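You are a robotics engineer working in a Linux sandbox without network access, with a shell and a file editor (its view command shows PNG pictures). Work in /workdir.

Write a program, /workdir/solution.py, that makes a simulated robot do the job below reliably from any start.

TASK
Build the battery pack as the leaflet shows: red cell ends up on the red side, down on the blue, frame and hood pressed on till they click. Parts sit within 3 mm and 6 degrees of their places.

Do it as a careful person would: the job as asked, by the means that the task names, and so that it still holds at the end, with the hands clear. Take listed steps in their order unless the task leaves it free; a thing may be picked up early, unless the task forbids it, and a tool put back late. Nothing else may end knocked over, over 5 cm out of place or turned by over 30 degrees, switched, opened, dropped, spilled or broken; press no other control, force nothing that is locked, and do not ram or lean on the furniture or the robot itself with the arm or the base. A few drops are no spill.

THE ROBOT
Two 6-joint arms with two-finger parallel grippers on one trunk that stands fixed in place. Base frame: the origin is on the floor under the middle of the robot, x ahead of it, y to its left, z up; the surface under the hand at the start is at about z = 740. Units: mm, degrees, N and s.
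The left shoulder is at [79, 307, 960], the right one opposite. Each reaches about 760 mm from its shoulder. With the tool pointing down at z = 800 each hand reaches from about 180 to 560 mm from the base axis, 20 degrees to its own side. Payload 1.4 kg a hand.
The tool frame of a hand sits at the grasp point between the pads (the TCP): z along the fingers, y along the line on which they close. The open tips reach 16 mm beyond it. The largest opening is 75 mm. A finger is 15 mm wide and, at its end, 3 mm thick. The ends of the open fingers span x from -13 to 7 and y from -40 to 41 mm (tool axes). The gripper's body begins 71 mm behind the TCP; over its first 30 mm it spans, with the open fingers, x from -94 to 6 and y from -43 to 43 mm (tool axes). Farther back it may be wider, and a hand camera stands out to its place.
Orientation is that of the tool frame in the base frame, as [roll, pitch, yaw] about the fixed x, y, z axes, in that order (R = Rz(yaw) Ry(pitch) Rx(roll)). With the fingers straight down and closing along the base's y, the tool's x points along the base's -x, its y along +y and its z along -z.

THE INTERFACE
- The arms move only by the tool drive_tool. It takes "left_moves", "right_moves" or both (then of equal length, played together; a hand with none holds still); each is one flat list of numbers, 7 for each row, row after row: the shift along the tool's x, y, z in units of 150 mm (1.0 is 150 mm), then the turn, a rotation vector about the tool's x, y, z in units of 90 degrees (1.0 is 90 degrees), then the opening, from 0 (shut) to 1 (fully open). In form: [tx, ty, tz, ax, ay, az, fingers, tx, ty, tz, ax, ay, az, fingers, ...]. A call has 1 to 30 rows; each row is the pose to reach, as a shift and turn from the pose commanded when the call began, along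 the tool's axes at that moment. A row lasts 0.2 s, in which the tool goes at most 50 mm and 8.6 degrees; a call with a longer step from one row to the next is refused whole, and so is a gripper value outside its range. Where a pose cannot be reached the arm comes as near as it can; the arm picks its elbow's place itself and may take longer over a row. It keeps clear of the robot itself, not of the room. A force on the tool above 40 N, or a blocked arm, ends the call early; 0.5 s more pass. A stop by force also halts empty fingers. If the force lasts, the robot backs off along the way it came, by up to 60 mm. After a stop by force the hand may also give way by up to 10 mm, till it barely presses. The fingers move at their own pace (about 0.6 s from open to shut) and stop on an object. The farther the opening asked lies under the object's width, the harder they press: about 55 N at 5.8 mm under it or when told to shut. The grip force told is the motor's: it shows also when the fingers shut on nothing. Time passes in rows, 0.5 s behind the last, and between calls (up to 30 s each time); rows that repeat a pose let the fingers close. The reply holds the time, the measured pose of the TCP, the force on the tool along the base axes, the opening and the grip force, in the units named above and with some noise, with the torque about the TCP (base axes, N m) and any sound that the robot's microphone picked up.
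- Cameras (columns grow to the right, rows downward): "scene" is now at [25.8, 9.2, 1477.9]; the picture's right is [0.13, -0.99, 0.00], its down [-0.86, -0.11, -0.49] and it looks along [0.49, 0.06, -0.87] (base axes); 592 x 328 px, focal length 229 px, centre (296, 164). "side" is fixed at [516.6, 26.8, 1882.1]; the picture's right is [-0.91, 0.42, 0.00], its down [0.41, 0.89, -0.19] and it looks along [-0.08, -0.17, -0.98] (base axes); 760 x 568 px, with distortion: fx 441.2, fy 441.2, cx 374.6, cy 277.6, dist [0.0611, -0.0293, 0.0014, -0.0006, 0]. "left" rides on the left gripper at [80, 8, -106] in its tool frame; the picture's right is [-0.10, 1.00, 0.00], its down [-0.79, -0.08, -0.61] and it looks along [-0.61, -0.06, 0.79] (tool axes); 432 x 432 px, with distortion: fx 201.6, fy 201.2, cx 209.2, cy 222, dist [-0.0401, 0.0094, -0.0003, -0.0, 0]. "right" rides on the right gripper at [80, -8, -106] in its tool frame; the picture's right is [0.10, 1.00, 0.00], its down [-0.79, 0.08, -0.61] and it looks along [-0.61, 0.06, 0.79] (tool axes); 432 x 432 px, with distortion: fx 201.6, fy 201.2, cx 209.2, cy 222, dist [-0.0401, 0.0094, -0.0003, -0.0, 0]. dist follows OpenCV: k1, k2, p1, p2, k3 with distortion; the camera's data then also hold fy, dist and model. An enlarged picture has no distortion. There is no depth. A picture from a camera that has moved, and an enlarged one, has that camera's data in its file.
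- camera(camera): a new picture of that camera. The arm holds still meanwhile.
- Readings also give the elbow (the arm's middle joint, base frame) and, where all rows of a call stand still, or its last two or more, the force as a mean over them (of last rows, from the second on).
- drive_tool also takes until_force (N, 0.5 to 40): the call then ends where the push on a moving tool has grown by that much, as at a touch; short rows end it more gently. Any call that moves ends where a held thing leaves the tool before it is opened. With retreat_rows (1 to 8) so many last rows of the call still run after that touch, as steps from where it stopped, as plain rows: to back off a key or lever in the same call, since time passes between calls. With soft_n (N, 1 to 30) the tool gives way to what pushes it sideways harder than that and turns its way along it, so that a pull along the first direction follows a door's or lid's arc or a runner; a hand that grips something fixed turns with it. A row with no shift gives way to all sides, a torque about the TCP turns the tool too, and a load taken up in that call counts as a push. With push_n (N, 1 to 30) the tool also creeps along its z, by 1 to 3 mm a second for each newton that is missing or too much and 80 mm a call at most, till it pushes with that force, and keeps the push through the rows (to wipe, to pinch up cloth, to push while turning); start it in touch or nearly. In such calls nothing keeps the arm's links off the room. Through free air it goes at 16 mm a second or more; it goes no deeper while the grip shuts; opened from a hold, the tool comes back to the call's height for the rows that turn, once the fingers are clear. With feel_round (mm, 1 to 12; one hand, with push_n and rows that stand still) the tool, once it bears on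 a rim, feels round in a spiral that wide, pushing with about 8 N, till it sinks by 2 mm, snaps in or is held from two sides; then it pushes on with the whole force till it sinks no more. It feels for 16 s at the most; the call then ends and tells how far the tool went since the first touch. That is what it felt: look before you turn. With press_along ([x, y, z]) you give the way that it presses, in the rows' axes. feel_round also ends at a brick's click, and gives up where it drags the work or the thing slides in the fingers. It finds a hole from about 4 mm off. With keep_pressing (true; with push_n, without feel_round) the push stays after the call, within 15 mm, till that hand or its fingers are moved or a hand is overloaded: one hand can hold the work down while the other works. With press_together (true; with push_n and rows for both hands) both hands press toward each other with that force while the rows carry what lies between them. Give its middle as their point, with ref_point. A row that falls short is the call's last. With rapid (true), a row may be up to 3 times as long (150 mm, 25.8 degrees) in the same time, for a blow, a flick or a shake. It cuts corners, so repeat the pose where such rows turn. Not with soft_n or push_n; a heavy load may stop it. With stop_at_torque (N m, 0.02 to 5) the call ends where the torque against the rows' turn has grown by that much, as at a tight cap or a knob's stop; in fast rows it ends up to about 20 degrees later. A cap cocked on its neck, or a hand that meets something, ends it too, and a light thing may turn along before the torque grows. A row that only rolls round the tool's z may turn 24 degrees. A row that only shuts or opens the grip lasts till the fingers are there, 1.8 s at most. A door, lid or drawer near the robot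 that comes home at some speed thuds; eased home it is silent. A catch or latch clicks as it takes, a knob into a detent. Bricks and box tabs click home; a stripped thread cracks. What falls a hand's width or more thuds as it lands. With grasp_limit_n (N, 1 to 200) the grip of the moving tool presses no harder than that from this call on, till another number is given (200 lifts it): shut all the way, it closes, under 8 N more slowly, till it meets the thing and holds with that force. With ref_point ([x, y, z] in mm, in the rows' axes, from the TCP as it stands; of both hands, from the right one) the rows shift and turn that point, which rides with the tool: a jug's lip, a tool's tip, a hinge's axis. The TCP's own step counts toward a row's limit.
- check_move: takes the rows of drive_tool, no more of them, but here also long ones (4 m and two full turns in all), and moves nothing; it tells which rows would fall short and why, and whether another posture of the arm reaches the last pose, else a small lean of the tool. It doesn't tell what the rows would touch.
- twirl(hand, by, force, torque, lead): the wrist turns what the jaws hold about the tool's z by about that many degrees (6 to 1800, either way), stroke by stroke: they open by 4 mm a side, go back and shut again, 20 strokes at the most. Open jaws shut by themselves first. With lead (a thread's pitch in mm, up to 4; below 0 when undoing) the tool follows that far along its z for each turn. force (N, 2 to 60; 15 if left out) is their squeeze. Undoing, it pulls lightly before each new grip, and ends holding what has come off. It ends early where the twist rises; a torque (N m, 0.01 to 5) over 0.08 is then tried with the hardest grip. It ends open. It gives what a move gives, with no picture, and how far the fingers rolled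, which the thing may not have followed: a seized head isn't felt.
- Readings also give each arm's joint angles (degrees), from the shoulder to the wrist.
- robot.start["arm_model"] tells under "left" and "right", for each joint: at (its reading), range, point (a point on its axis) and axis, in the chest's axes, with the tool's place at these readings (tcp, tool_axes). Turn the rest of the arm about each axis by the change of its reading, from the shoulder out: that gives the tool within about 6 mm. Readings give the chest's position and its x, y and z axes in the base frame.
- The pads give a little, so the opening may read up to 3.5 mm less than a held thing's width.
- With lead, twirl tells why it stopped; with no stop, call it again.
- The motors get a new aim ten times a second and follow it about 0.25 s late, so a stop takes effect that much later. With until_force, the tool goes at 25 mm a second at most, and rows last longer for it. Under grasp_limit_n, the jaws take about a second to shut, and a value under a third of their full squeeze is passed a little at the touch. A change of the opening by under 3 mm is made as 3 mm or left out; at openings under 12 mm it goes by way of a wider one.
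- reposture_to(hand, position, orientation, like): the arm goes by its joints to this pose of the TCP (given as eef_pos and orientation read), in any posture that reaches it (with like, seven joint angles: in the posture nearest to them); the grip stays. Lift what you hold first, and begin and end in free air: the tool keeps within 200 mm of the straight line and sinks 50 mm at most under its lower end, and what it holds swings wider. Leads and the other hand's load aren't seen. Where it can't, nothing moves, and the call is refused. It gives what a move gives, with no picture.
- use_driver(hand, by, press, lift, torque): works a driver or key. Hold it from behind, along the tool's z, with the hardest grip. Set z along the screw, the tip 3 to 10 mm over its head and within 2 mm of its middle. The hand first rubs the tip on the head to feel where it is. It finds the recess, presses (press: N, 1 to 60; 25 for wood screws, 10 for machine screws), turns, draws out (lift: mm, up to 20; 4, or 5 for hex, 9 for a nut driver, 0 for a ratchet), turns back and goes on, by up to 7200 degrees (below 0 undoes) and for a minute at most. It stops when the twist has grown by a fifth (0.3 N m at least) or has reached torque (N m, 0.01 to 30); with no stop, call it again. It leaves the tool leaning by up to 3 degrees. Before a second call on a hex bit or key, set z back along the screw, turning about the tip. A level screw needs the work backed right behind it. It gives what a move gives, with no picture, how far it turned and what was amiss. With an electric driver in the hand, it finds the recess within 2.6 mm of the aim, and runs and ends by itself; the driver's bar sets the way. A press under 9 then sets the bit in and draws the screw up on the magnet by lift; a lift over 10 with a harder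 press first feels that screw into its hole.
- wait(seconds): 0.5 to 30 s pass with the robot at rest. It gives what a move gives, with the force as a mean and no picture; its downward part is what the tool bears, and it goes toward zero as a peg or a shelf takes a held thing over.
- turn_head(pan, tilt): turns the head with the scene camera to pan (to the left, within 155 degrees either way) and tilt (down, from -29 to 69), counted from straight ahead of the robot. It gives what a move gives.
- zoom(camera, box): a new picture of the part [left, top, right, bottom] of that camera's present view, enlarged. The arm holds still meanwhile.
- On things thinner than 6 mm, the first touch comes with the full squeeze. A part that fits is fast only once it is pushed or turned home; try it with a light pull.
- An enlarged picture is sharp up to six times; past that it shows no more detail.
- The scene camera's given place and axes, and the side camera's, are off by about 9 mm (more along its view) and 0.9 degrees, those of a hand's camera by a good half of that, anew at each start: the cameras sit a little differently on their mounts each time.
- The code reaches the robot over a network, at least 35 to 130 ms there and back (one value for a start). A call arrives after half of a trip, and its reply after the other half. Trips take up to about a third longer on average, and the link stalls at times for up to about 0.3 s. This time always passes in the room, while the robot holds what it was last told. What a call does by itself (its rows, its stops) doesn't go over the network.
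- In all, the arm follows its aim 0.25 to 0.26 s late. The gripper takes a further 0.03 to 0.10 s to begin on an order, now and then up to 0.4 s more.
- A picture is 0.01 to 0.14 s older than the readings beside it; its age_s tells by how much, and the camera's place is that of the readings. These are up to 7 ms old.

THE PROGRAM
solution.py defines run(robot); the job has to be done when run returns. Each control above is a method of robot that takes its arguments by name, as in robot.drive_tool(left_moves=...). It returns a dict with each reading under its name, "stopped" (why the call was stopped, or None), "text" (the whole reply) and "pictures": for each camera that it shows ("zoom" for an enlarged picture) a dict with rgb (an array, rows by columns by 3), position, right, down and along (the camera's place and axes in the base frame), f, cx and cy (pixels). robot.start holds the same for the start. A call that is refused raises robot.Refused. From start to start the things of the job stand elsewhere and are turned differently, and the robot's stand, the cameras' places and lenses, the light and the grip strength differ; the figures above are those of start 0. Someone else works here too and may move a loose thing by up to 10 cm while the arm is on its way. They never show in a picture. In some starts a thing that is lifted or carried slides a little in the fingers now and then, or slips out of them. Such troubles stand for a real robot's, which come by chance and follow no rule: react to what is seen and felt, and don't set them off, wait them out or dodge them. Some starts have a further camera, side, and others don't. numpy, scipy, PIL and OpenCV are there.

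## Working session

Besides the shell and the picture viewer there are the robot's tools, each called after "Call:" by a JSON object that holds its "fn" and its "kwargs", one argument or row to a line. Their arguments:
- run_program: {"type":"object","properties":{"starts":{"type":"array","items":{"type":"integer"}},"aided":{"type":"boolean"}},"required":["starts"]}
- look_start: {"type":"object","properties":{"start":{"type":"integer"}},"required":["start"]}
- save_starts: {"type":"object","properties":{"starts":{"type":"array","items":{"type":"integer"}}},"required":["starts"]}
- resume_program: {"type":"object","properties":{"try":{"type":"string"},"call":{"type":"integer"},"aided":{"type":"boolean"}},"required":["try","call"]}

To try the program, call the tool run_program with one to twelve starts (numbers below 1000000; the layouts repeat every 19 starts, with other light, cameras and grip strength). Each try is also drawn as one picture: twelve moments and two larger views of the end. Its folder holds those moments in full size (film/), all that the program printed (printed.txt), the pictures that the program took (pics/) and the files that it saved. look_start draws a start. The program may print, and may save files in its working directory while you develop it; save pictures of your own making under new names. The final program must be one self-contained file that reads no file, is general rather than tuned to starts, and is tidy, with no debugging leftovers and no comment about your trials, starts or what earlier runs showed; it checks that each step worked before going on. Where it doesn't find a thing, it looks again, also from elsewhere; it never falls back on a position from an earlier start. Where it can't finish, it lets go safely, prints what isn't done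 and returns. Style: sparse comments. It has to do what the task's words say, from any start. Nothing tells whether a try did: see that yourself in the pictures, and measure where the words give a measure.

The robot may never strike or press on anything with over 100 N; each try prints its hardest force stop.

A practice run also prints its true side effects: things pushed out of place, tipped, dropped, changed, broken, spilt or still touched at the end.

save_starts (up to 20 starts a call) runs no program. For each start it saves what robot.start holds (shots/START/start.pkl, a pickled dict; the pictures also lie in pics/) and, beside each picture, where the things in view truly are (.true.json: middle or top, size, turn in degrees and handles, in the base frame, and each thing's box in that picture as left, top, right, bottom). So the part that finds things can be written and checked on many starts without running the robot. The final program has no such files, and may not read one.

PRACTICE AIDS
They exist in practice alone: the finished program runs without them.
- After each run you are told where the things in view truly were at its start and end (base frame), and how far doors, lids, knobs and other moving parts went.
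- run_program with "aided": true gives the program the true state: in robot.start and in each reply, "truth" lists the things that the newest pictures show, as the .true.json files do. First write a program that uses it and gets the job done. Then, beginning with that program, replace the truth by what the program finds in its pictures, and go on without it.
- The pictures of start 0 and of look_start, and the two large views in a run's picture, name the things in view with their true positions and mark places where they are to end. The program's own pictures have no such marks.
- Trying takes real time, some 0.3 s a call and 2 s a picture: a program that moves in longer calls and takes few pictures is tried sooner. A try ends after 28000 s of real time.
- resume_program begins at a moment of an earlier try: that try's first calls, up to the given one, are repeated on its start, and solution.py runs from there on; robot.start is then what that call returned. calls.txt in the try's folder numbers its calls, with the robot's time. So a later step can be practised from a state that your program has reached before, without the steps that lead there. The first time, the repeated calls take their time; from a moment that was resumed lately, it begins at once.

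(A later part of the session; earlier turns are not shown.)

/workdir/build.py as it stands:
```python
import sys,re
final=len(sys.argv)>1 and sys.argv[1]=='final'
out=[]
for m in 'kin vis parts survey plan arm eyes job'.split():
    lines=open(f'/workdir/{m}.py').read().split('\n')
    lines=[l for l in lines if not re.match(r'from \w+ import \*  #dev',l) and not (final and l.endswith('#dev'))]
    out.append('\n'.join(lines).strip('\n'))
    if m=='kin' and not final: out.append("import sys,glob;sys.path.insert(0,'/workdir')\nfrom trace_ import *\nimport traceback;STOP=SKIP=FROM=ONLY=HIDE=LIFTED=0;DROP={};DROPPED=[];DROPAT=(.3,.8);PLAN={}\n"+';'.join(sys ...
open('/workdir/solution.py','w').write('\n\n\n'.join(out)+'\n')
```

```bash
cd /workdir && mkdir -p old/v040 && cp kin.py vis.py parts.py survey.py plan.py arm.py eyes.py job.py old/v040 && python3 build.py dev && cat job.py
```

```text
from eyes import *  #dev

WITHIN = dict(plus=1.1, minus=1.1, frame=.9, red=.7, blue=.7, board=.9, hood=.8)
# Where the fingertips press on a part: height over its underside, and their opening.
PRESSES = dict(plus=(70, 6), minus=(70, 6), frame=(12, 23), red=(8, 70), blue=(8, 70), board=(18.8, 3), hood=(83, 60))
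SNAPPING = ('frame', 'hood')
PATIENCE = 14


def force_drop(job, hop, seat):  #dev
    arm, rng = hop.arm, np.random.default_rng(int(abs(job.base.T[0, 3] * 1000)) + len(job.todo))  #dev
    goal = (job.base.T @ shift(0, 0, HEIGHTS[arm.held.kind][0] - HEIGHTS[arm.held.kind][2]) @ inv(job.base.T) if hop.final else shift(0, 0, LIFT)) @ hop.target @ arm.hold  #dev
    path = job.path(arm, goal); k = max(2, int(len(path) * rng.uniform(*DROPAT)))  #dev
    qs = path[:k] - arm.offset; step = max(1, len(qs) // 8); arm.sweep(path[:max(1, k - 3 * step)])  #dev
    log('FORCED DROP at', arm.tcp[:3, 3])  #dev
    arm.drive(list(qs[max(1, k - 3 * step)::step]) + [qs[-1]] * 2, arm.width + 9); arm.width = 0  #dev
    raise Trouble('forced drop')  #dev
class Job(Workplace):
    def __init__(self, robot):
        super().__init__(robot)
        self.heard, self.setbacks, self.lifted = 0, 0, False

    def servo(self, arm, goal, point, look, within, height, turn, tries=4):
        """Look and correct till the tool's point stands within so many mm of its place in goal()."""
        error = np.zeros(3)
        for attempt in range(tries + 1):
            look()
            before, error = error, apply(goal(), point()) - apply(arm.tcp, point())
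            twisted = norm(untwist(inv(arm.tcp) @ goal())[3:])
            log('   servo', error, twisted)  #dev
            if norm(error[:2]) < within * (1 + .1 * attempt) and abs(error[2]) < 1.3 * height and twisted < 1.7 * turn:
                return
            if attempt >= 2 and norm(error) > 8 and error @ before > 32:
                raise Trouble('something is in the way of the %s hand' % arm.name)
            if attempt < tries:
                arm.nudge(goal(), point(), height, turn)

    def check_hold(self, arm):
        if not any(self.observe(arm, [arm.held], doubt)[0] for doubt in (6, 16)) and arm.hop.final:
            raise Trouble('the %s does not sit in the fingers' % NAMES[arm.held.kind])

    def gone(self, thing):
        if thing.rough is not None:
            self.refuted.append(Thing(thing.kind, thing.rough))
            self.refuted += [self.refuted[-1].reversed()] if thing.kind in CELLS else []
        return Trouble('the %s is not where it was' % NAMES[thing.kind])

    def inspect(self, arm, thing):
        """Look at a thing on the bench from some way off; tells whether that could be done."""
        T = self.overlook(arm, thing.centre)
        if T is not None:
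            self.travel(arm, T, 75)
            if thing.kind == 'hood':
                self.find_handle(arm, thing)
            if not self.observe(arm, [thing], 18)[0]:
                raise self.gone(thing)
        return T is not None

    def take(self, thing, hop):
        arm = hop.arm
        log('TAKE', thing.kind, arm.name, 'final' if hop.final else 'tow' if hop.tow else 'stage', 'q', ik(arm.foot, hop.source @ hop.grip)[0], 'cost', hop.cost, now)  #dev
        turn = inv(thing.T) @ hop.source
        inspected = thing.kind == 'hood' and thing.rough is None

        def goal(up, out=1):
            return shift(0, 0, up) @ thing.T @ turn @ shift(*hop.entry * out) @ hop.grip

        def look(doubt=3):
            if not any(self.observe(arm, [thing], within)[0] for within in (doubt, 2 * doubt + 3)):
                if not inspected or doubt > 9 and arm.has_in_view(thing):
                    raise self.gone(thing)
        self.travel(arm, goal(LIFT), hop.gap)
        look(12 if inspected else 18)
        for up in (LIFT, 22, 0) if hop.entry.any() else (22,):
            arm.glide(goal(up), 6)
            self.servo(arm, lambda: goal(up), lambda: PAD[1], look, *((4, 6, 3) if up == LIFT else (2, 3, 1.5)))
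        arm.hop = hop
        arm.glide(goal(0, 0), 4)
        self.servo(arm, lambda: goal(0, 0), lambda: PAD[1], lambda: self.observe(arm, [thing], 3),
                   1.4, .7 if thing.kind == 'frame' else 1.3, 1.2)
        thing.T = hop.source = thing.T @ turn
        arm.hold = inv(thing.T) @ arm.tcp
        arm.set_fingers(0)
        log('  gripped', arm.width, hop.width)  #dev
        if not -min(4, hop.width * .45) < arm.width - hop.width + 1 < 4 + 2 * hop.tow:
            raise Trouble('the fingers missed the %s' % NAMES[thing.kind])
        arm.held, arm.hold, arm.gripped = thing, drooped(arm.hold) if hop.tow else inv(thing.T) @ arm.tcp, arm.width
        self.forget(HOLD, (2, 2, 2, 2, 3, 2))
        self.lifted = True
        arm.rise(LIFT)
        if not hop.tow:
            self.check_hold(arm)

    def stroke(self, thing, arm, T, way):
        """Move a part that no grip can take with a stroke of the shut fingers."""
        log('TAKE', thing.kind, arm.name, 'rake', 'q', ik(arm.foot, T)[0], apply(inv(thing.T) @ T, (5.3, 0, 16)), now)  #dev
        T = inv(thing.T) @ T

        def goal(up):
            return shift(0, 0, up) @ thing.T @ T
        self.travel(arm, goal(40), 0)
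        if not self.observe(arm, [thing], 18)[0] and thing.kind in FLAT:
            raise self.gone(thing)
        for up in (16, 3):
            arm.glide(goal(up), 4)
            self.servo(arm, lambda: goal(up), lambda: PAD[1], lambda: self.observe(arm, [thing], 3), 1.5, 2, 1.5)
        for share in (0, 1):
            arm.glide(shift(*way * share) @ goal(0), 3, free=False, press=1.5)
        arm.rise(40)
        self.survey()

    def watch(self, arm, height):
        """Bring the arm to where its camera sees the top of the pack; gives the arm, or None."""
        T = self.beside(arm, self.vantage, apply(self.base.T, (0, 0, height)))
        if T is None:
            return None
        if norm(T[:3, 3] - arm.tcp[:3, 3]) > 40:
            self.move(arm, T, 75)
            log('WATCH', inv(self.base.T) @ arm.tcp @ arm.mount[:, 3], arm.q)  #dev
        return arm if self.observe(arm, [self.base], 14)[0] else None

    def look_at_pack(self, arm, watcher, doubt=3):
        base, held = self.observe(arm, [self.base, arm.held], doubt) if arm.held.kind != 'hood' else (False, False)
        if not held:
            self.check_hold(arm)
        if watcher:
            watched, held = self.observe(watcher, [self.base, arm.held], doubt)
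            if watched and not (held or arm.held.kind in CELLS or self.observe(watcher, [arm.held], 16)[0]):
                raise Trouble('the %s does not sit in the fingers' % NAMES[arm.held.kind])
            base = base or watched
        if not base:
            if doubt > 14:
                raise Trouble('the base is not seen')
            self.look_at_pack(arm, watcher, 20)

    def let_go(self, arm, opening):
        hop, arm.held, arm.hop = arm.hop, None, None
        arm.set_fingers(opening)
        if hop.entry.any():
            arm.glide(arm.tcp @ shift(*hop.grip[:3, :3].T @ hop.entry), 4, free=False)
        arm.rise(30)

    def set_down(self, arm, target):
        thing = arm.held
        if arm.hop.tow:
            return self.end_tow(arm, target)
        self.travel(arm, shift(0, 0, LIFT) @ target @ arm.hold)
        if arm.hold is not arm.hop.grip:
            self.observe(arm, [thing], 8)
        arm.glide(shift(0, 0, 8) @ target @ arm.hold, 6)
        arm.glide(shift(0, 0, -3) @ target @ arm.hold, 2, free=False)
        arm.push(1, inv(arm.hold)[:3, 3])
        self.carry_on()
        log('  down', untwist(inv(target) @ thing.T), arm.width)  #dev
        thing.T = shift(*(thing.T - target)[:2, 3], 0) @ target
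        self.let_go(arm, arm.hop.gap)
        if thing.kind != 'hood':
            self.observe(arm, [thing], 10)

    def end_tow(self, arm, target):
        """The hood hangs askew: ease the grip when its low edge touches, and lay it down."""
        T = target @ arm.hop.grip
        low = apply(T @ inv(arm.hold), grid(*arm.held.shape.boxes[-1].T))[:, 2].min()
        self.travel(arm, shift(0, 0, LIFT) @ T)
        arm.glide(shift(0, 0, np.clip(TABLE - low - 4, 0, 30)) @ T, 4, free=False)
        arm.held.T, arm.held = target, None
        arm.set_fingers(arm.width + 6)
        arm.glide(T, 3, free=False)
        self.let_go(arm, arm.hop.gap)

    def engaged(self, arm):
        """Whether the held part has entered the pack's guides. Drawn out again, it might lift the base with it."""
        (_, mouth, release), seat = HEIGHTS[arm.held.kind], self.todo[0][1]
        place = (inv(self.base.T) @ arm.tcp @ inv(arm.hold))[:3, 3]
        return place[2] < release + min((mouth - release) * .55, 8) and norm(place[:2] - seat[:2, 3]) < 8

    def release(self, arm):
        self.loose.remove(arm.held)
        self.placed.append(arm.held)
        self.let_go(arm, arm.width + 8)

    def insert(self, thing, hop, seat):
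        arm, (hover, mouth, release) = hop.arm, HEIGHTS[thing.kind]
        within_pack = inv(self.base.T) @ hop.target
        cell = thing.kind in CELLS
        aside = np.array([np.sign(seat[0, 3]) * 2.5 * cell, 0])

        def goal(z, off):
            return self.base.T @ shift(*off, z - release) @ within_pack @ arm.hold

        def point():
            return inv(arm.hold)[:3, 3]

        def height():
            return apply(inv(self.base.T) @ arm.tcp, point())[2]

        def poised(off):
            return shift(*arm.downhill(point())[0] * -np.clip(height() - mouth, 2.5, 4.5)) @ goal(mouth, off)

        def look(doubt=3):
            self.look_at_pack(arm, watcher, doubt)

        def is_in():
            look()
            log('  inserted', untwist(inv(self.base.T @ within_pack) @ thing.T), arm.force)  #dev
            return self.engaged(arm)
        drift = arm.bias - arm.trusted
        if norm(jacobian(arm.reach(goal(hover, aside))[0])[:3] @ drift[:6] + drift[6:]) > 10:
            self.distrust(arm)
        log('INSERT', thing.kind, 'q', ik(arm.foot, goal(mouth, aside))[0], now)  #dev
        self.travel(arm, goal(hover, aside))
        self.seating, self.heard = thing, self.clicks()
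        watcher = None if cell else self.watch(self.other(arm), mouth)
        look(14)
        last = goal(release, (0, 0))[None]
        if arm.reach(last)[1][0] < 2 or self.clearance(arm, last, np.array([arm.width + 4]), thing, False)[0] < -2.5:
            raise Trouble('the %s has shifted too far in the fingers' % NAMES[thing.kind])
        for z in (hover - 3, mouth + 11) if hover - mouth > 20 else ():
            arm.glide(goal(z, aside), 5, free=z > mouth + 11)
            self.servo(arm, lambda: goal(z, aside), point, look, 1.8, 2.5, .8, 0 if cell and z < hover - 3 else 3)
        for off in ((0, 0), (0, 0), (.7, 0), (-.7, 0), (0, .7), (0, -.7)):
            arm.glide(poised(off), 3)
            self.servo(arm, lambda: poised(off), point, look, WITHIN[thing.kind], 1.2, .6, 7)
            arm.sink(point(), height() - mouth + 3)
            log('  sunk', height() - mouth)  #dev
            if mouth - release > 10:
                arm.glide(goal(release, off), 3, free=False)
            for force in (1, 2.5):
                if height() > release + 2:
                    arm.push(force, point())
            if is_in():
                self.release(arm)
                return self.settle(arm if cell or not watcher else watcher)
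            arm.glide(goal(mouth + 7, off), 4, free=False)
            watcher = watcher or self.watch(self.other(arm), mouth + 30)
            look(6)
        raise Trouble('the %s does not go in' % NAMES[thing.kind])

    def misfit(self, arm, thing, seat):
        """Pose of a part against its seat, or None if it is not seen there."""
        thing.T, most = self.base.T @ seat, HEIGHTS[thing.kind][1] - seat[2, 3] + 2
        view = arm.look(self.frame_points([self.base, thing], 8))
        self.locate(arm, view, self.base, 5)
        seen, quality, _ = self.find(arm, view, thing, 2.5, [[shift(0, 0, z) @ thing.T for z in np.arange(0, most, 2.5)]])
        n = snap('seated', view, [(thing.shape, seen, self.occluders(arm, view, thing))])  #dev
        error = untwist(inv(thing.T) @ view.cam @ seen)
        log('  seated', n, thing.kind, quality, error)  #dev
        least = .55 if thing.kind in CELLS else .42 if thing.kind == 'hood' else .5
        return error if quality > least and norm(error[:2]) < 6.5 and norm(error[3:]) < 6 else None

    def lies_askew(self, arm, thing, seat):
        """Look for a part on top of the pack, off its seat."""
        middle, proud = shift(*thing.middle), HEIGHTS[thing.kind][1] - seat[2, 3]
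        choices = [[self.base.T @ shift(0, 0, z) @ seat @ middle @ pose(rz(yaw) @ tipped) @ inv(middle)]
                   for tipped in (rx(0), rx(12), rx(-12), ry(15), ry(-15)) for z in np.arange(proud, 0, -30)
                   for yaw in ((0,) if thing.kind in CELLS else (0, 12, -12, 24, -24, 36, -36))]
        thing.T = choices[0][0]
        view = arm.look(self.frame_points([self.base, thing], 20))
        seen, quality, _ = self.find(arm, view, thing, 24, choices)
        thing.T, thing.rough = view.cam @ seen, None
        log('  askew', snap('askew', view, [(thing.shape, seen, self.occluders(arm, view, thing))]), quality, untwist(inv(self.base.T @ seat) @ thing.T))  #dev
        core = apply(thing.T, (0, 0, 81 if thing.kind == 'hood' else 4))
        apart = all(t.shape.distance(apply(inv(t.T), core)) > -1.5 for t in [self.base] + self.placed if t is not thing)
        return apart and quality > (.52 if thing.kind == 'hood' else .6)

    def press(self, thing, proud, forces):
        """Press on a part with the fingertips, with these forces in turn till it clicks; gives the arm that did it."""
        top, width = PRESSES[thing.kind]
        yaw = np.arctan2(self.base.T[1, 0], self.base.T[0, 0]) / DEG
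        swings = range(-60, 61, 10) if thing.kind in CELLS else (0,) if thing.kind in BARS else (-10, 0, 10)
        cost, arm, T = self.fingertips(thing, apply(thing.T, (0, 0, top + proud)), yaw + np.array(swings), width)
        if np.isinf(cost):
            raise Trouble('no hand reaches the %s to press it' % NAMES[thing.kind])
        T = inv(self.base.T) @ T

        def goal(up):
            return self.base.T @ shift(0, 0, up) @ T

        def look(doubt=3):
            self.observe(arm, [self.base], doubt)
        log('PRESS', thing.kind, arm.name, ik(arm.foot, goal(0))[0], now)  #dev
        thing.T = shift(0, 0, proud) @ thing.T
        self.travel(arm, goal(25), width)
        look(8)
        arm.glide(goal(6), 4)
        self.servo(arm, lambda: goal(6), lambda: PAD[1], look, 2, 2.5, 1.5, 3)
        arm.glide(goal(0), 3, free=False)
        for force in forces:
            if self.clicks() == self.heard:
                try:
                    arm.push(force, PAD[1])
                except Trouble:
                    break
        arm.rise(27)
        return arm

    def clicks(self):
        return sum(arm.clicks for arm in self.arms)

    def settle(self, eye):
        """Press the part that was let go over the pack home where it needs that, and see that it sits."""
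        thing, seat = self.seating, self.todo[0][1]
        for attempt in range(5):
            error = self.misfit(eye, thing, seat)
            if error is None:
                break
            if abs(error[2]) < 1.8 and (thing.kind not in SNAPPING or self.clicks() > self.heard or attempt > 2 and error[2] < .8):
                if thing.kind in CELLS or thing.kind == 'frame':
                    self.base.shape = self.base.shape.joined(thing.shape, seat[:3, 3])
                    self.placed.remove(thing)
                self.seating = None
                self.todo.pop(0)
                return
            if attempt == 4:
                break
            forces = (2, 18, 25) if attempt == 0 else (2, 25 + 3.5 * attempt)
            eye = self.press(thing, max(error[2], 0), forces if thing.kind in SNAPPING and error[2] < 6 else (3 + 2 * attempt,))
            if thing.kind not in CELLS:
                eye = self.watch(self.other(eye), HEIGHTS[thing.kind][1]) or self.watch(eye, HEIGHTS[thing.kind][1]) or eye
        raise Trouble('the %s does not sit in its place' % NAMES[thing.kind])

    def choose(self, kind, seat):
        """The part to fetch next and its first carry."""
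        if not any(t.kind == kind for t in self.loose):
            self.search_by_hand(kind)
        things = [t for t in self.loose if t.kind == kind]
        if not things:
            raise Trouble('the %s is not seen' % NAMES[kind])
        for depth, self.daring in ((0, 0), (2, 0), (2, 3.5)):
            hops = [(t, self.plan(t, seat, depth)) for t in things]
            hops = [(t, hop) for t, hop in hops if hop]
            if hops:
                return min(hops, key=lambda c: c[1].cost + 1.5 * c[1].arm.parked)
        return things[0], None

    def step(self):
        """One carry toward the next seat."""
        kind, seat = self.todo[0]
        thing, hop = self.choose(kind, seat)
        if thing.rough is not None and (kind == 'hood' or not hop):
            self.inspect(hop.arm if hop else self.arms[int(thing.T[1, 3] < 0)], thing)
            thing, hop = self.choose(kind, seat)
        stroke = self.toppling(thing) if kind == 'hood' and not hop and lean(thing.T) > 45 and abs(thing.T[2, 0]) < .8 else None
        if kind in FLAT and lean(thing.T) < 15 and thing.T[2, 3] < TABLE + 6:
            stroke = None if hop and hop.arm.reach(hop.source @ hop.grip)[0][2] > 40 else self.raking(thing)
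        if stroke:
            return self.stroke(thing, *stroke)
        if not hop:
            raise Trouble('no grip reaches the %s' % NAMES[kind])
        self.take(thing, hop)
        if DROP.get(kind, 0) > 0 and not hop.tow and len(self.todo) not in DROPPED:  #dev
            DROP[kind] -= 1; DROPPED.append(len(self.todo)); force_drop(self, hop, seat)  #dev
        if hop.final:
            self.insert(thing, hop, seat)
        else:
            self.set_down(hop.arm, hop.target)
            if kind == 'hood':
                self.survey()

    def withdraw(self):
        """Lift the hands clear, put down what they hold, and park them."""
        for arm in self.arms:
            if arm.held and arm.width < .5 * arm.gripped:
                self.loose.remove(arm.held)
                self.placed += [arm.held] if self.seating else []
                arm.held = None
            if arm.held and self.seating and self.engaged(arm):
                self.release(arm)
            elif arm.hop and not arm.held:
                self.let_go(arm, arm.hop.gap)
            elif self.base and not arm.parked and arm.tcp[2, 3] < TABLE + 190:
                arm.rise(35)
        for arm in sorted(self.arms, key=lambda each: not each.held):
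            if arm.held:
                self.seating = None
                self.set_down(arm, self.way_down(arm))
            self.park(arm)

    def regroup(self):
        """From any state: hands out of the way, and a fresh look at everything."""
        self.withdraw()
        self.survey()
        if not self.base:
            raise Trouble('the base is not seen')
        for arm in self.arms:
            if not (arm.calibrated and self.sighted):
                self.calibrate(arm)
        if not self.sighted:
            raise Trouble('the hand cameras do not see the base')
        self.placed, self.seating = [t for t in self.placed if t is not self.seating], None
        if self.lifted and self.missing(self.todo[0][0]):
            self.search_pack(*self.todo[0])

    def search_pack(self, kind, seat):
        """A part that the bench does not show may be in its seat, or lie on the pack and have to be taken up again."""
        thing = self.seating = Thing(kind, self.base.T @ seat)
        self.placed.append(thing)
        for eye in sorted(self.arms, key=lambda arm: -arm.side * self.base.T[1, 3]):
            if self.watch(eye, HEIGHTS[kind][1]):
                error = self.misfit(eye, thing, seat)
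                if error is not None and (error[2] < 4 or kind in CELLS or self.setbacks < 2):
                    return self.settle(eye)
                if self.lies_askew(eye, thing, seat):
                    self.loose.append(thing)
                    break
            thing.T = self.base.T @ seat
            self.park(eye)
        self.placed.remove(thing)
        self.seating = None

    def build(self):
        skipped, self.todo = self.todo[:SKIP], self.todo[SKIP:]  #dev
        if FROM:  #dev
            S = Survey(View(stitch(*pickle.load(open('/workdir/runs/%s/survey0.pkl' % FROM, 'rb')))))  #dev
            self.bench_map = S.bench; self.base, self.walls, self.bench = S.find_base(), S.walls, cv2.convexHull(S.xy[S.bench].astype(np.float32))  #dev
        for kind, seat in skipped:  #dev
            if kind in CELLS or kind == 'frame': self.base.shape = self.base.shape.joined(SHAPES[kind], seat[:3, 3])  #dev
            else: self.placed.append(Thing(kind, self.base.T @ seat))  #dev
        self.lifted = bool(LIFTED)  #dev
        if ONLY: self.todo.sort(key=lambda s: s[0] not in ONLY)  #dev
        lost, moves = True, 0
        while self.todo and moves < PATIENCE:
            left = len(self.todo)
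            if left <= STOP: break  #dev
            try:
                if lost:
                    self.regroup()
                lost = False
                if len(self.todo) == left:
                    self.step()
                if ONLY and self.missing(ONLY[0]) is False and 'stage' in open('log.txt').read(): break  #dev
            except Exception as trouble:
                print('Setback:', trouble)
                log('TROUBLE', trouble, now, '' if isinstance(trouble, Trouble) else traceback.format_exc())  #dev
                lost, self.setbacks = True, self.setbacks + 1
                for arm in self.arms:
                    arm.shunned += [] if arm.parked else [arm.tcp]
                if ONLY and self.setbacks > 4: break  #dev
            moves += 1
            if len(self.todo) < left:
                moves, self.setbacks, self.refuted, self.lifted = 0, 0, [], False
                for arm in self.arms:
                    arm.shunned = []
        for _ in range(3):
            try:
                self.withdraw()
                break
            except Exception as trouble:
                print('Setback:', trouble)
        log('END', len(self.todo), now, time.time() - T0)  #dev
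        print('Not done: ' + ', '.join(NAMES[kind] for kind, _ in self.todo) if self.todo else 'The pack is built.')


def run(robot):
    Job(robot).build()
```

```bash
cd /workdir && cat eyes.py
```

```text
from arm import *  #dev

PARK = np.array([85, -10, 80, 75, 0, 0.])
# What the filter estimates: each arm's bias, the places of the base and of a loose thing, and the seat of a part in the fingers.
BIAS, BASE, LOOSE, HOLD = np.arange(18).reshape(2, 9), np.arange(18, 21), np.arange(21, 24), np.arange(24, 30)


def bias_doubt():
    """Covariance of an arm's bias. Hand down in front of the shoulder, the readings are right to some millimetres."""
    spread = np.diag([.7, 1.2, 1.2, 3.5, 2, 3, 4, 4, 2.5])
    spread[6:] -= jacobian(np.array([0, 25, 75, 80, 0, 0.]))[:3] @ spread[:6]
    return spread @ spread.T


def tipping(pivot, axis, angle):
    """Covariance of a pose that may be tipped by about that angle about an axis through the pivot."""
    way = np.r_[np.cross(pivot, axis) * DEG, axis] * angle
    return np.outer(way, way)


class Workplace(Planner):
    """Keeps the planner's knowledge up to date from the cameras."""

    def __init__(self, robot):
        super().__init__()
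        self.robot, self.arms = robot, [Arm(robot, 'left'), Arm(robot, 'right')]
        self.todo, self.seating, self.refuted = list(SEATS), None, []
        self.pairs, self.sighted, self.bench_map = {}, False, None
        self.doubt = block_diag(bias_doubt(), bias_doubt(), np.diag(np.r_[20, 20, 2, np.zeros(9)] ** 2))

    def other(self, arm):
        return self.arms[arm is self.arms[0]]

    def travel(self, arm, goal, opening=None):
        self.park(self.other(arm))
        self.move(arm, goal, opening)

    def beside(self, arm, plan, *args):
        """Plan for one arm with the other one's hand in the way."""
        other = self.other(arm)
        self.hands = [] if other.parked else [Thing('hand', other.tcp, gripper_shape(other.width, True))]
        self.hands += [Thing(other.held.kind, other.tcp @ inv(other.hold))] if other.held else []
        result, self.hands = plan(arm, *args), []
        return result

    def move(self, arm, goal, opening=None):
        for _ in range(2):
            if arm.unsure:
                arm.jump(arm.q)
            path = self.beside(arm, self.path, goal)
            if path is None:
                raise Trouble('there is no clear way for the %s arm' % arm.name)
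            arm.sweep(path, opening)
            if not arm.unsure:
                return

    def park(self, arm):
        if not arm.parked:
            q = PARK * (arm.side, 1, 1, 1, 1, 1)
            if self.base:
                self.move(arm, fk(arm.foot, q))
            else:
                arm.jump(q)
            arm.parked = True

    def head_view(self, pan, tilt):
        self.robot.turn_head(pan=pan, tilt=tilt)
        full = self.robot.camera(camera='scene')['pictures']['scene']
        view = View(full)
        uv = view.pixel(apply(inv(view.cam), grid((160, 870), (-660, 730), (TABLE, TABLE + 75))))
        lo, hi, size = np.maximum(uv.min(0), 0), np.minimum(uv.max(0), view.size), view.size * view.f / 800
        count = np.ceil((hi - lo - 6) / (size - 6)).astype(int)
        corners = grid(*(np.linspace(lo[i], hi[i] - size[i], count[i]) for i in (0, 1)), 0)[:, :2]
        tiles = [self.robot.zoom(camera='scene', box=np.r_[c, c + size].tolist())['pictures']['zoom'] for c in corners]
        pickle.dump((full, tiles), open('survey%d.pkl' % len(glob.glob('survey*')), 'wb'))  #dev
        log('  truth', len(glob.glob('survey*')) - 1, truths(self.robot.camera(camera='scene')))  #dev
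        return View(stitch(full, tiles))

    def survey(self):
        """Find the base and all parts that are not yet in the pack."""
        for arm in self.arms:
            self.park(arm)
            self.distrust(arm)
        kinds, best = [kind for kind, _ in self.todo] + ['holder'], []
        for pan, tilt in ((0, 55), (20, 62), (-20, 48)):
            survey = Survey(self.head_view(pan, tilt))
            if not self.base:
                self.base = survey.find_base()
                if not self.base:
                    continue
                self.walls, self.bench_map = survey.walls, survey.bench
                self.bench = cv2.convexHull(survey.xy[survey.bench].astype(np.float32))
            back = self.base.rough @ inv(self.base.T)
            pack = [Thing(t.kind, back @ t.T, t.shape) for t in [self.base] + self.placed]
            best = max(best, survey.find_parts(kinds, pack, self.refuted), key=len)
            if len(best) >= len(kinds) - bool(self.seating):
                break
        self.loose = best
        if HIDE: self.loose = [t for t in best if t.kind not in HIDE]  #dev
        self.share_cells()
        if self.base:
            self.align()
        log('survey', [(t.kind, np.round(t.centre).astype(int).tolist(), int(lean(t.T))) for t in self.loose])  #dev

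    def share_cells(self):
        """The cells are all alike: one that lies, or stands the wrong way up, goes to the row that lacks one."""
        lacking, spare = [kind for kind, _ in self.todo if kind in CELLS], []
        for cell in [t for t in self.loose if t.kind in CELLS]:
            if cell.kind in lacking and lean(cell.T) < 45:
                lacking.remove(cell.kind)
            else:
                spare.append(cell)
        for cell, kind in zip(spare, lacking):
            if cell.kind != kind:
                self.loose[self.loose.index(cell)] = cell.reversed()

    def missing(self, kind):
        """Whether the bench shows fewer parts of this sort than the pack still needs."""
        return sum(family(t.kind) == family(kind) for t in self.loose) < sum(family(k) == family(kind) for k, _ in self.todo)

    def search_by_hand(self, kind):
        """Look over the bench with the hand cameras for a part that the head camera does not show."""
        self.refuted = []
        for arm in self.arms:
            for azimuth in (-40 * arm.side, 10 * arm.side):
                if self.missing(kind):
                    self.travel(arm, pose(tool(azimuth, 0), arm.origin + rz(azimuth) @ (350, 0, -10)), 75)
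                    survey = Survey(arm.wide_view(), self.bench_map)
                    for thing in survey.find_parts([kind], [self.base] + self.placed + self.loose + self.walls, least=1.45):
                        thing.rough = None
                        self.loose.append(thing)
                        log('  found by hand', thing.kind, thing.centre, lean(thing.T), thing.note)  #dev
                    self.share_cells()

    def align(self):
        """Correct what the head camera saw by what the hand cameras have seen since."""
        self.pairs['base'] = (self.base.rough[:2, 3], self.base.T[:2, 3])
        head, hand = np.moveaxis(list(self.pairs.values()), 1, 0)

        def kernel(a, b):
            return 25 ** 2 + (a - head[0]) @ (b - head[0]).T * .02 ** 2
        weights = np.linalg.solve(kernel(head, head) + 9 * np.eye(len(head)), hand - head)
        for thing in self.loose + self.walls:
            if thing.rough is not None:
                thing.T = shift(*(kernel(thing.rough[None, :2, 3], head) @ weights)[0], 0) @ thing.rough

    def occluders(self, arm, view, thing):
        eye, far = inv(view.cam), norm(thing.centre - view.cam[:3, 3]) + 80
        out = [(t.shape, eye @ t.T) for t in [self.base] + self.placed + self.loose
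               if t is not thing and norm(t.centre - view.cam[:3, 3]) < far]
        return out + [(gripper_shape(each.width, each is not arm), eye @ each.tcp) for each in self.arms
                      if each is arm or not each.parked]

    @staticmethod
    def frame_points(things, margin):
        corners = np.vstack([apply(t.T, t.shape.corners() * ((.65, .7, 1) if t.kind == 'base' else 1)) for t in things])
        return (corners[:, None] + margin * np.r_[np.eye(3), -np.eye(3)]).reshape(-1, 3)

    def find(self, arm, view, thing, doubt, choices):
        """Fit a thing that lies within doubt mm of a pose in one of these lists; gives its pose in the camera's frame."""
        others, eye = self.occluders(arm, view, thing), inv(view.cam)
        middle = apply(eye, thing.centre)
        way, pixels, fits = middle / norm(middle), view.f / norm(middle), []
        spread = np.r_[[max(doubt, 3)] * 3, [2.5 if doubt > 5 or thing is arm.held else 1.5] * 3]

        def best_with(T, reach):
            """Fits are weighed by their number of edges, lest a pose win that hides most of them."""
            fit = refine(view, thing.shape, T, spread, others, reach)
            fits.append(((fit[1] - .42) * (len(visible(view, thing.shape, fit[0], others)[0]) if fit[1] > .42 else 1), fit))
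            return max(fits, key=lambda c: c[0])[1]
        for poses in choices:
            poses = [eye @ T for T in poses]
            if doubt > 5:
                rolls = (0, -3, 3) if doubt > 15 else (0,)
                poses = [shift(*way * d) @ twist(np.r_[0, 0, 0, way * roll]) @ T for T in poses for roll in rolls
                         for d in np.linspace(-doubt, doubt, 5 if doubt > 15 else 3) * .7]
            best = best_with(slide(view, thing.shape, poses, doubt * pixels, others), (9, 6, 4, 3) if doubt > 5 else (6, 4, 3))
            if best[1] > .66:
                return best
        for step in np.r_[np.eye(3), -np.eye(3)] * 7 if doubt > 5 else ():
            best = best_with(best[0] @ shift(*step), (6, 4, 3))
        return best

    def holder(self, thing):
        return next((arm for arm in self.arms if arm.held is thing), None)

    def swung(self, thing):
        """Lists of poses to try for a thing: as it is known, then turned ever farther about the fingers or on the bench."""
        arm = self.holder(thing)
        pivot = apply(arm.tcp, (0, 0, 11)) if arm else thing.centre

        def turned(axis, angles):
            return [shift(*pivot) @ twist(np.r_[0, 0, 0, axis * a]) @ shift(*-pivot) @ thing.T for a in angles]
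        choices = [[thing.T]] + ([[arm.tcp @ inv(arm.hop.grip)]] if arm else [])
        if thing.kind != 'base' and (thing.kind not in CELLS or not arm and lean(thing.T) > 30):
            choices += [turned(thing.T[:3, 2] if arm else np.eye(3)[2], (a, -a)) for a in (6, 12, 18, 24)]
        if arm:
            choices += [turned(arm.tcp[:3, 1], (a, -a)) for a in (7, 14, 22, 30)]
        return choices

    def find_handle(self, arm, hood):
        """From afar the hood's two ends look alike: turn it about if the handle shows at the other one."""
        view = arm.look(self.frame_points([hood], 25))
        seen = self.find(arm, view, hood, 18, self.swung(hood))[0]
        turn = shift(0, 0, 41.5) @ twist(np.r_[0, 0, 0, 180 * hood.T[2, :3]]) @ shift(0, 0, -41.5)
        others = self.occluders(arm, view, hood)
        shown = [refine(view, HANDLE, T, (2, 2, 2, .3, .3, .3), others + [(hood.shape, T)], (5, 3))[1] or .52 for T in (seen, seen @ turn)]
        log('  handle', snap('handle', view, [(hood.shape, seen)]), shown)  #dev
        if shown[1] > shown[0] + .08:
            hood.T = hood.T @ turn
            hood.rough = None if hood.rough is None else hood.rough @ turn

    def carry_on(self):
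        for arm in self.arms:
            if arm.held:
                arm.held.T = arm.tcp @ inv(arm.hold)

    def observe(self, arm, things, doubt):
        """Take a picture of these things, which lie within doubt mm of their known places; tells which were seen."""
        self.carry_on()
        view = arm.look(self.frame_points(things, max(doubt, 4)))
        self.carry_on()
        return [self.locate(arm, view, thing, doubt if thing is things[0] else min(doubt, 6)) for thing in things]

    def locate(self, arm, view, thing, doubt):
        seen, quality, information = self.find(arm, view, thing, doubt, self.swung(thing)[:None if doubt > 5 else 1])
        n = snap(thing.kind, view, [(thing.shape, seen, self.occluders(arm, view, thing))])  #dev
        log('  see', n, arm.name[0], thing.kind, 'q', quality, 'moved', untwist(inv(thing.T) @ view.cam @ seen))  #dev
        rough = thing.rough
        if quality < (.6 if thing.kind in CELLS else .42 if thing.kind == 'hood' else .5):
            return False
        place, sharp = view.cam @ seen, quality > .66
        if sharp and thing in self.loose and not self.holder(thing):
            propped = apply(place, thing.middle)[2] - thing.centre[2] > 9 or lean(place @ inv(thing.T)) > 8
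            if propped or not self.learn(arm, thing, seen, information, 25):
                log('  PROPPED')  #dev
                thing.T, thing.rough = place, None
                return True
        elif not self.learn(arm, thing, seen, information):
            if not (sharp and thing is self.base and doubt > 5):
                return False
            self.distrust(arm, bias_doubt())
            if not self.learn(arm, thing, seen, information):
                return False
        view.cam = arm.tcp @ arm.mount
        self.carry_on()
        log('      offset', arm.bias, 'at', thing.T[:3, 3], 'left', untwist(inv(thing.T) @ view.cam @ seen), level=2)  #dev
        if thing is self.base and quality > .62:
            arm.trusted, self.sighted = arm.bias, True
        if thing is not self.base and rough is not None:
            if norm(thing.T[:2, 3] - rough[:2, 3] - self.base.T[:2, 3] + self.base.rough[:2, 3]) < 25:
                self.pairs[len(self.pairs)] = (rough[:2, 3], thing.T[:2, 3])
            thing.rough = None
        self.align()
        return True

    def distrust(self, arm, more=0):
        """Fall back on the bias that the last good look at the base gave."""
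        slots = BIAS[self.arms.index(arm)]
        log('  distrust', arm.name, arm.bias - arm.trusted, np.any(more))  #dev
        self.doubt[np.ix_(slots, slots)] += np.diag(arm.bias - arm.trusted) ** 2 + more
        arm.bias = arm.trusted

    def forget(self, slots, spread):
        self.doubt[slots], self.doubt[:, slots] = 0, 0
        self.doubt[slots, slots] = np.square(spread)

    @staticmethod
    def edge_on(thing, eye):
        """Seen nearly edge on, a flat part may seem tipped about its near edge; gives the covariance of that."""
        x, _, z = thing.shape.boxes[0][1]
        return tipping((x * np.sign(eye[0]), 0, z), (0, 1, 0), 7 * ramp((eye[2] - z) / norm(eye[:2]), .5, .25))

    @staticmethod
    def wobble(thing):
        """Covariance of how a loose thing rests; a cell may lean in the holder."""
        pivot, angle = ((0, 0, 62), 2.5) if thing.kind in CELLS and lean(thing.T) < 30 else (thing.middle, .5)
        up = np.r_[thing.T[2, :3], 0, 0, 0]
        return sum(tipping(pivot, axis, angle) for axis in thing.T[:2, :3]) + np.outer(up, up) * .5 ** 2

    def learn(self, arm, thing, seen, information, gate=60):
        """Kalman step from the pose of a thing in the arm's camera."""
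        holder = self.holder(thing)
        self.forget(LOOSE, (50, 50, 30))
        for each, joints in zip(self.arms, BIAS[:, :6]):
            moved, each.seen_at = np.abs(each.q - each.seen_at), each.q
            self.doubt[joints, joints] += .03 ** 2
            if moved.max() > .03:
                self.doubt[joints, joints] += (.05 + np.minimum(moved, .5) * (.3, .1, .1, .15, .2, .2)) ** 2
                self.doubt[joints, joints] += min(.005 * norm(moved), .35) ** 2
                self.doubt[HOLD, HOLD] += np.square([.3, .15, .3, .5, .8, .5]) * bool(each.held)

        def tcp(each, x):
            more = x[BIAS[self.arms.index(each)]]
            return fk(each.foot + more[6:], each.q + each.offset + more[:6])

        def slid(T, x):
            return pose(rz(x[2]), T[:3, 3] + (x[0], x[1], 0)) @ pose(T[:3, :3])

        def hold(x):
            return holder.hold @ shift(0, 0, 11) @ twist(x[HOLD]) @ shift(0, 0, -11)

        def miss(x):
            place = tcp(holder, x) @ inv(hold(x)) if holder else slid(thing.T, x[BASE if thing is self.base else LOOSE])
            return untwist(inv(place) @ tcp(arm, x) @ arm.mount @ seen)
        unit = np.eye(len(self.doubt))
        error = miss(unit[0] * 0)
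        J = np.array([miss(step) - error for step in unit * .01]).T * 100
        ray = np.r_[inv(seen)[:3, 3] - thing.middle, 0, 0, 0]
        noise = np.linalg.inv(information) + np.diag([.15, .15, .15, .2, .2, .2]) ** 2 + np.outer(ray, ray) * .005 ** 2
        if holder is arm and thing.kind in FLAT:
            noise += self.edge_on(thing, inv(seen)[:3, 3])
        elif holder is arm and thing.kind == 'hood':
            noise += np.diag([1, .3, 3, .5, .5, 2.5]) ** 2  # its walls' inner edges show through
        elif not holder and thing is not self.base:
            noise += self.wobble(thing)
        S = np.linalg.inv(J @ self.doubt @ J.T + noise)
        if holder and error @ S @ error > 25:
            log('  SLIP', error @ S @ error)  #dev
            self.forget(HOLD, (8, 1, 8, 1.5, 15, 1.5) if thing.kind == 'hood' else (8, 2, 8, 8, 15, 8))
            S = np.linalg.inv(J @ self.doubt @ J.T + noise)
        log('      chi', error @ S @ error, level=2)  #dev
        if error @ S @ error > gate:
            log('  GATE', error @ S @ error)  #dev
            return False
        gain = self.doubt @ J.T @ S
        x, keep = -gain @ error, unit - gain @ J
        self.doubt = keep @ self.doubt @ keep.T + gain @ noise @ gain.T
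        if thing is not self.base and not holder:
            thing.T = slid(thing.T, x[LOOSE])
        if holder:
            holder.hold = hold(x)
        for each, slots in zip(self.arms, BIAS):
            each.bias = each.bias + x[slots]
        before, self.base.T = self.base.T, slid(self.base.T, x[BASE])
        for part in self.placed:
            part.T = self.base.T @ inv(before) @ part.T
        return True

    def calibrate(self, arm):
        """Find the camera's mount from the fingers, then the joint offsets from views of the base."""
        for x, y, z in ((290, 310, 190), (270, 200, 200), (300, 380, 210)):
            if not arm.calibrated:
                self.travel(arm, pose(tool(0, -12), (x, y * arm.side, TABLE + z)), 55)
                arm.find_mount()
        seen = 0
        for how in ((0, 15, 0), (-25, 30, 25), (25, 30, -25), (0, 35, 0), (10, 5, 0)):
            T = self.overlook(arm, self.base.centre, *how)
            if seen < 3 and T is not None:
                self.travel(arm, T)
                seen += self.observe(arm, [self.base], 20 if seen else 45)[0]
        if not arm.calibrated:
            raise Trouble('the %s camera does not see its fingers' % arm.name)
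```

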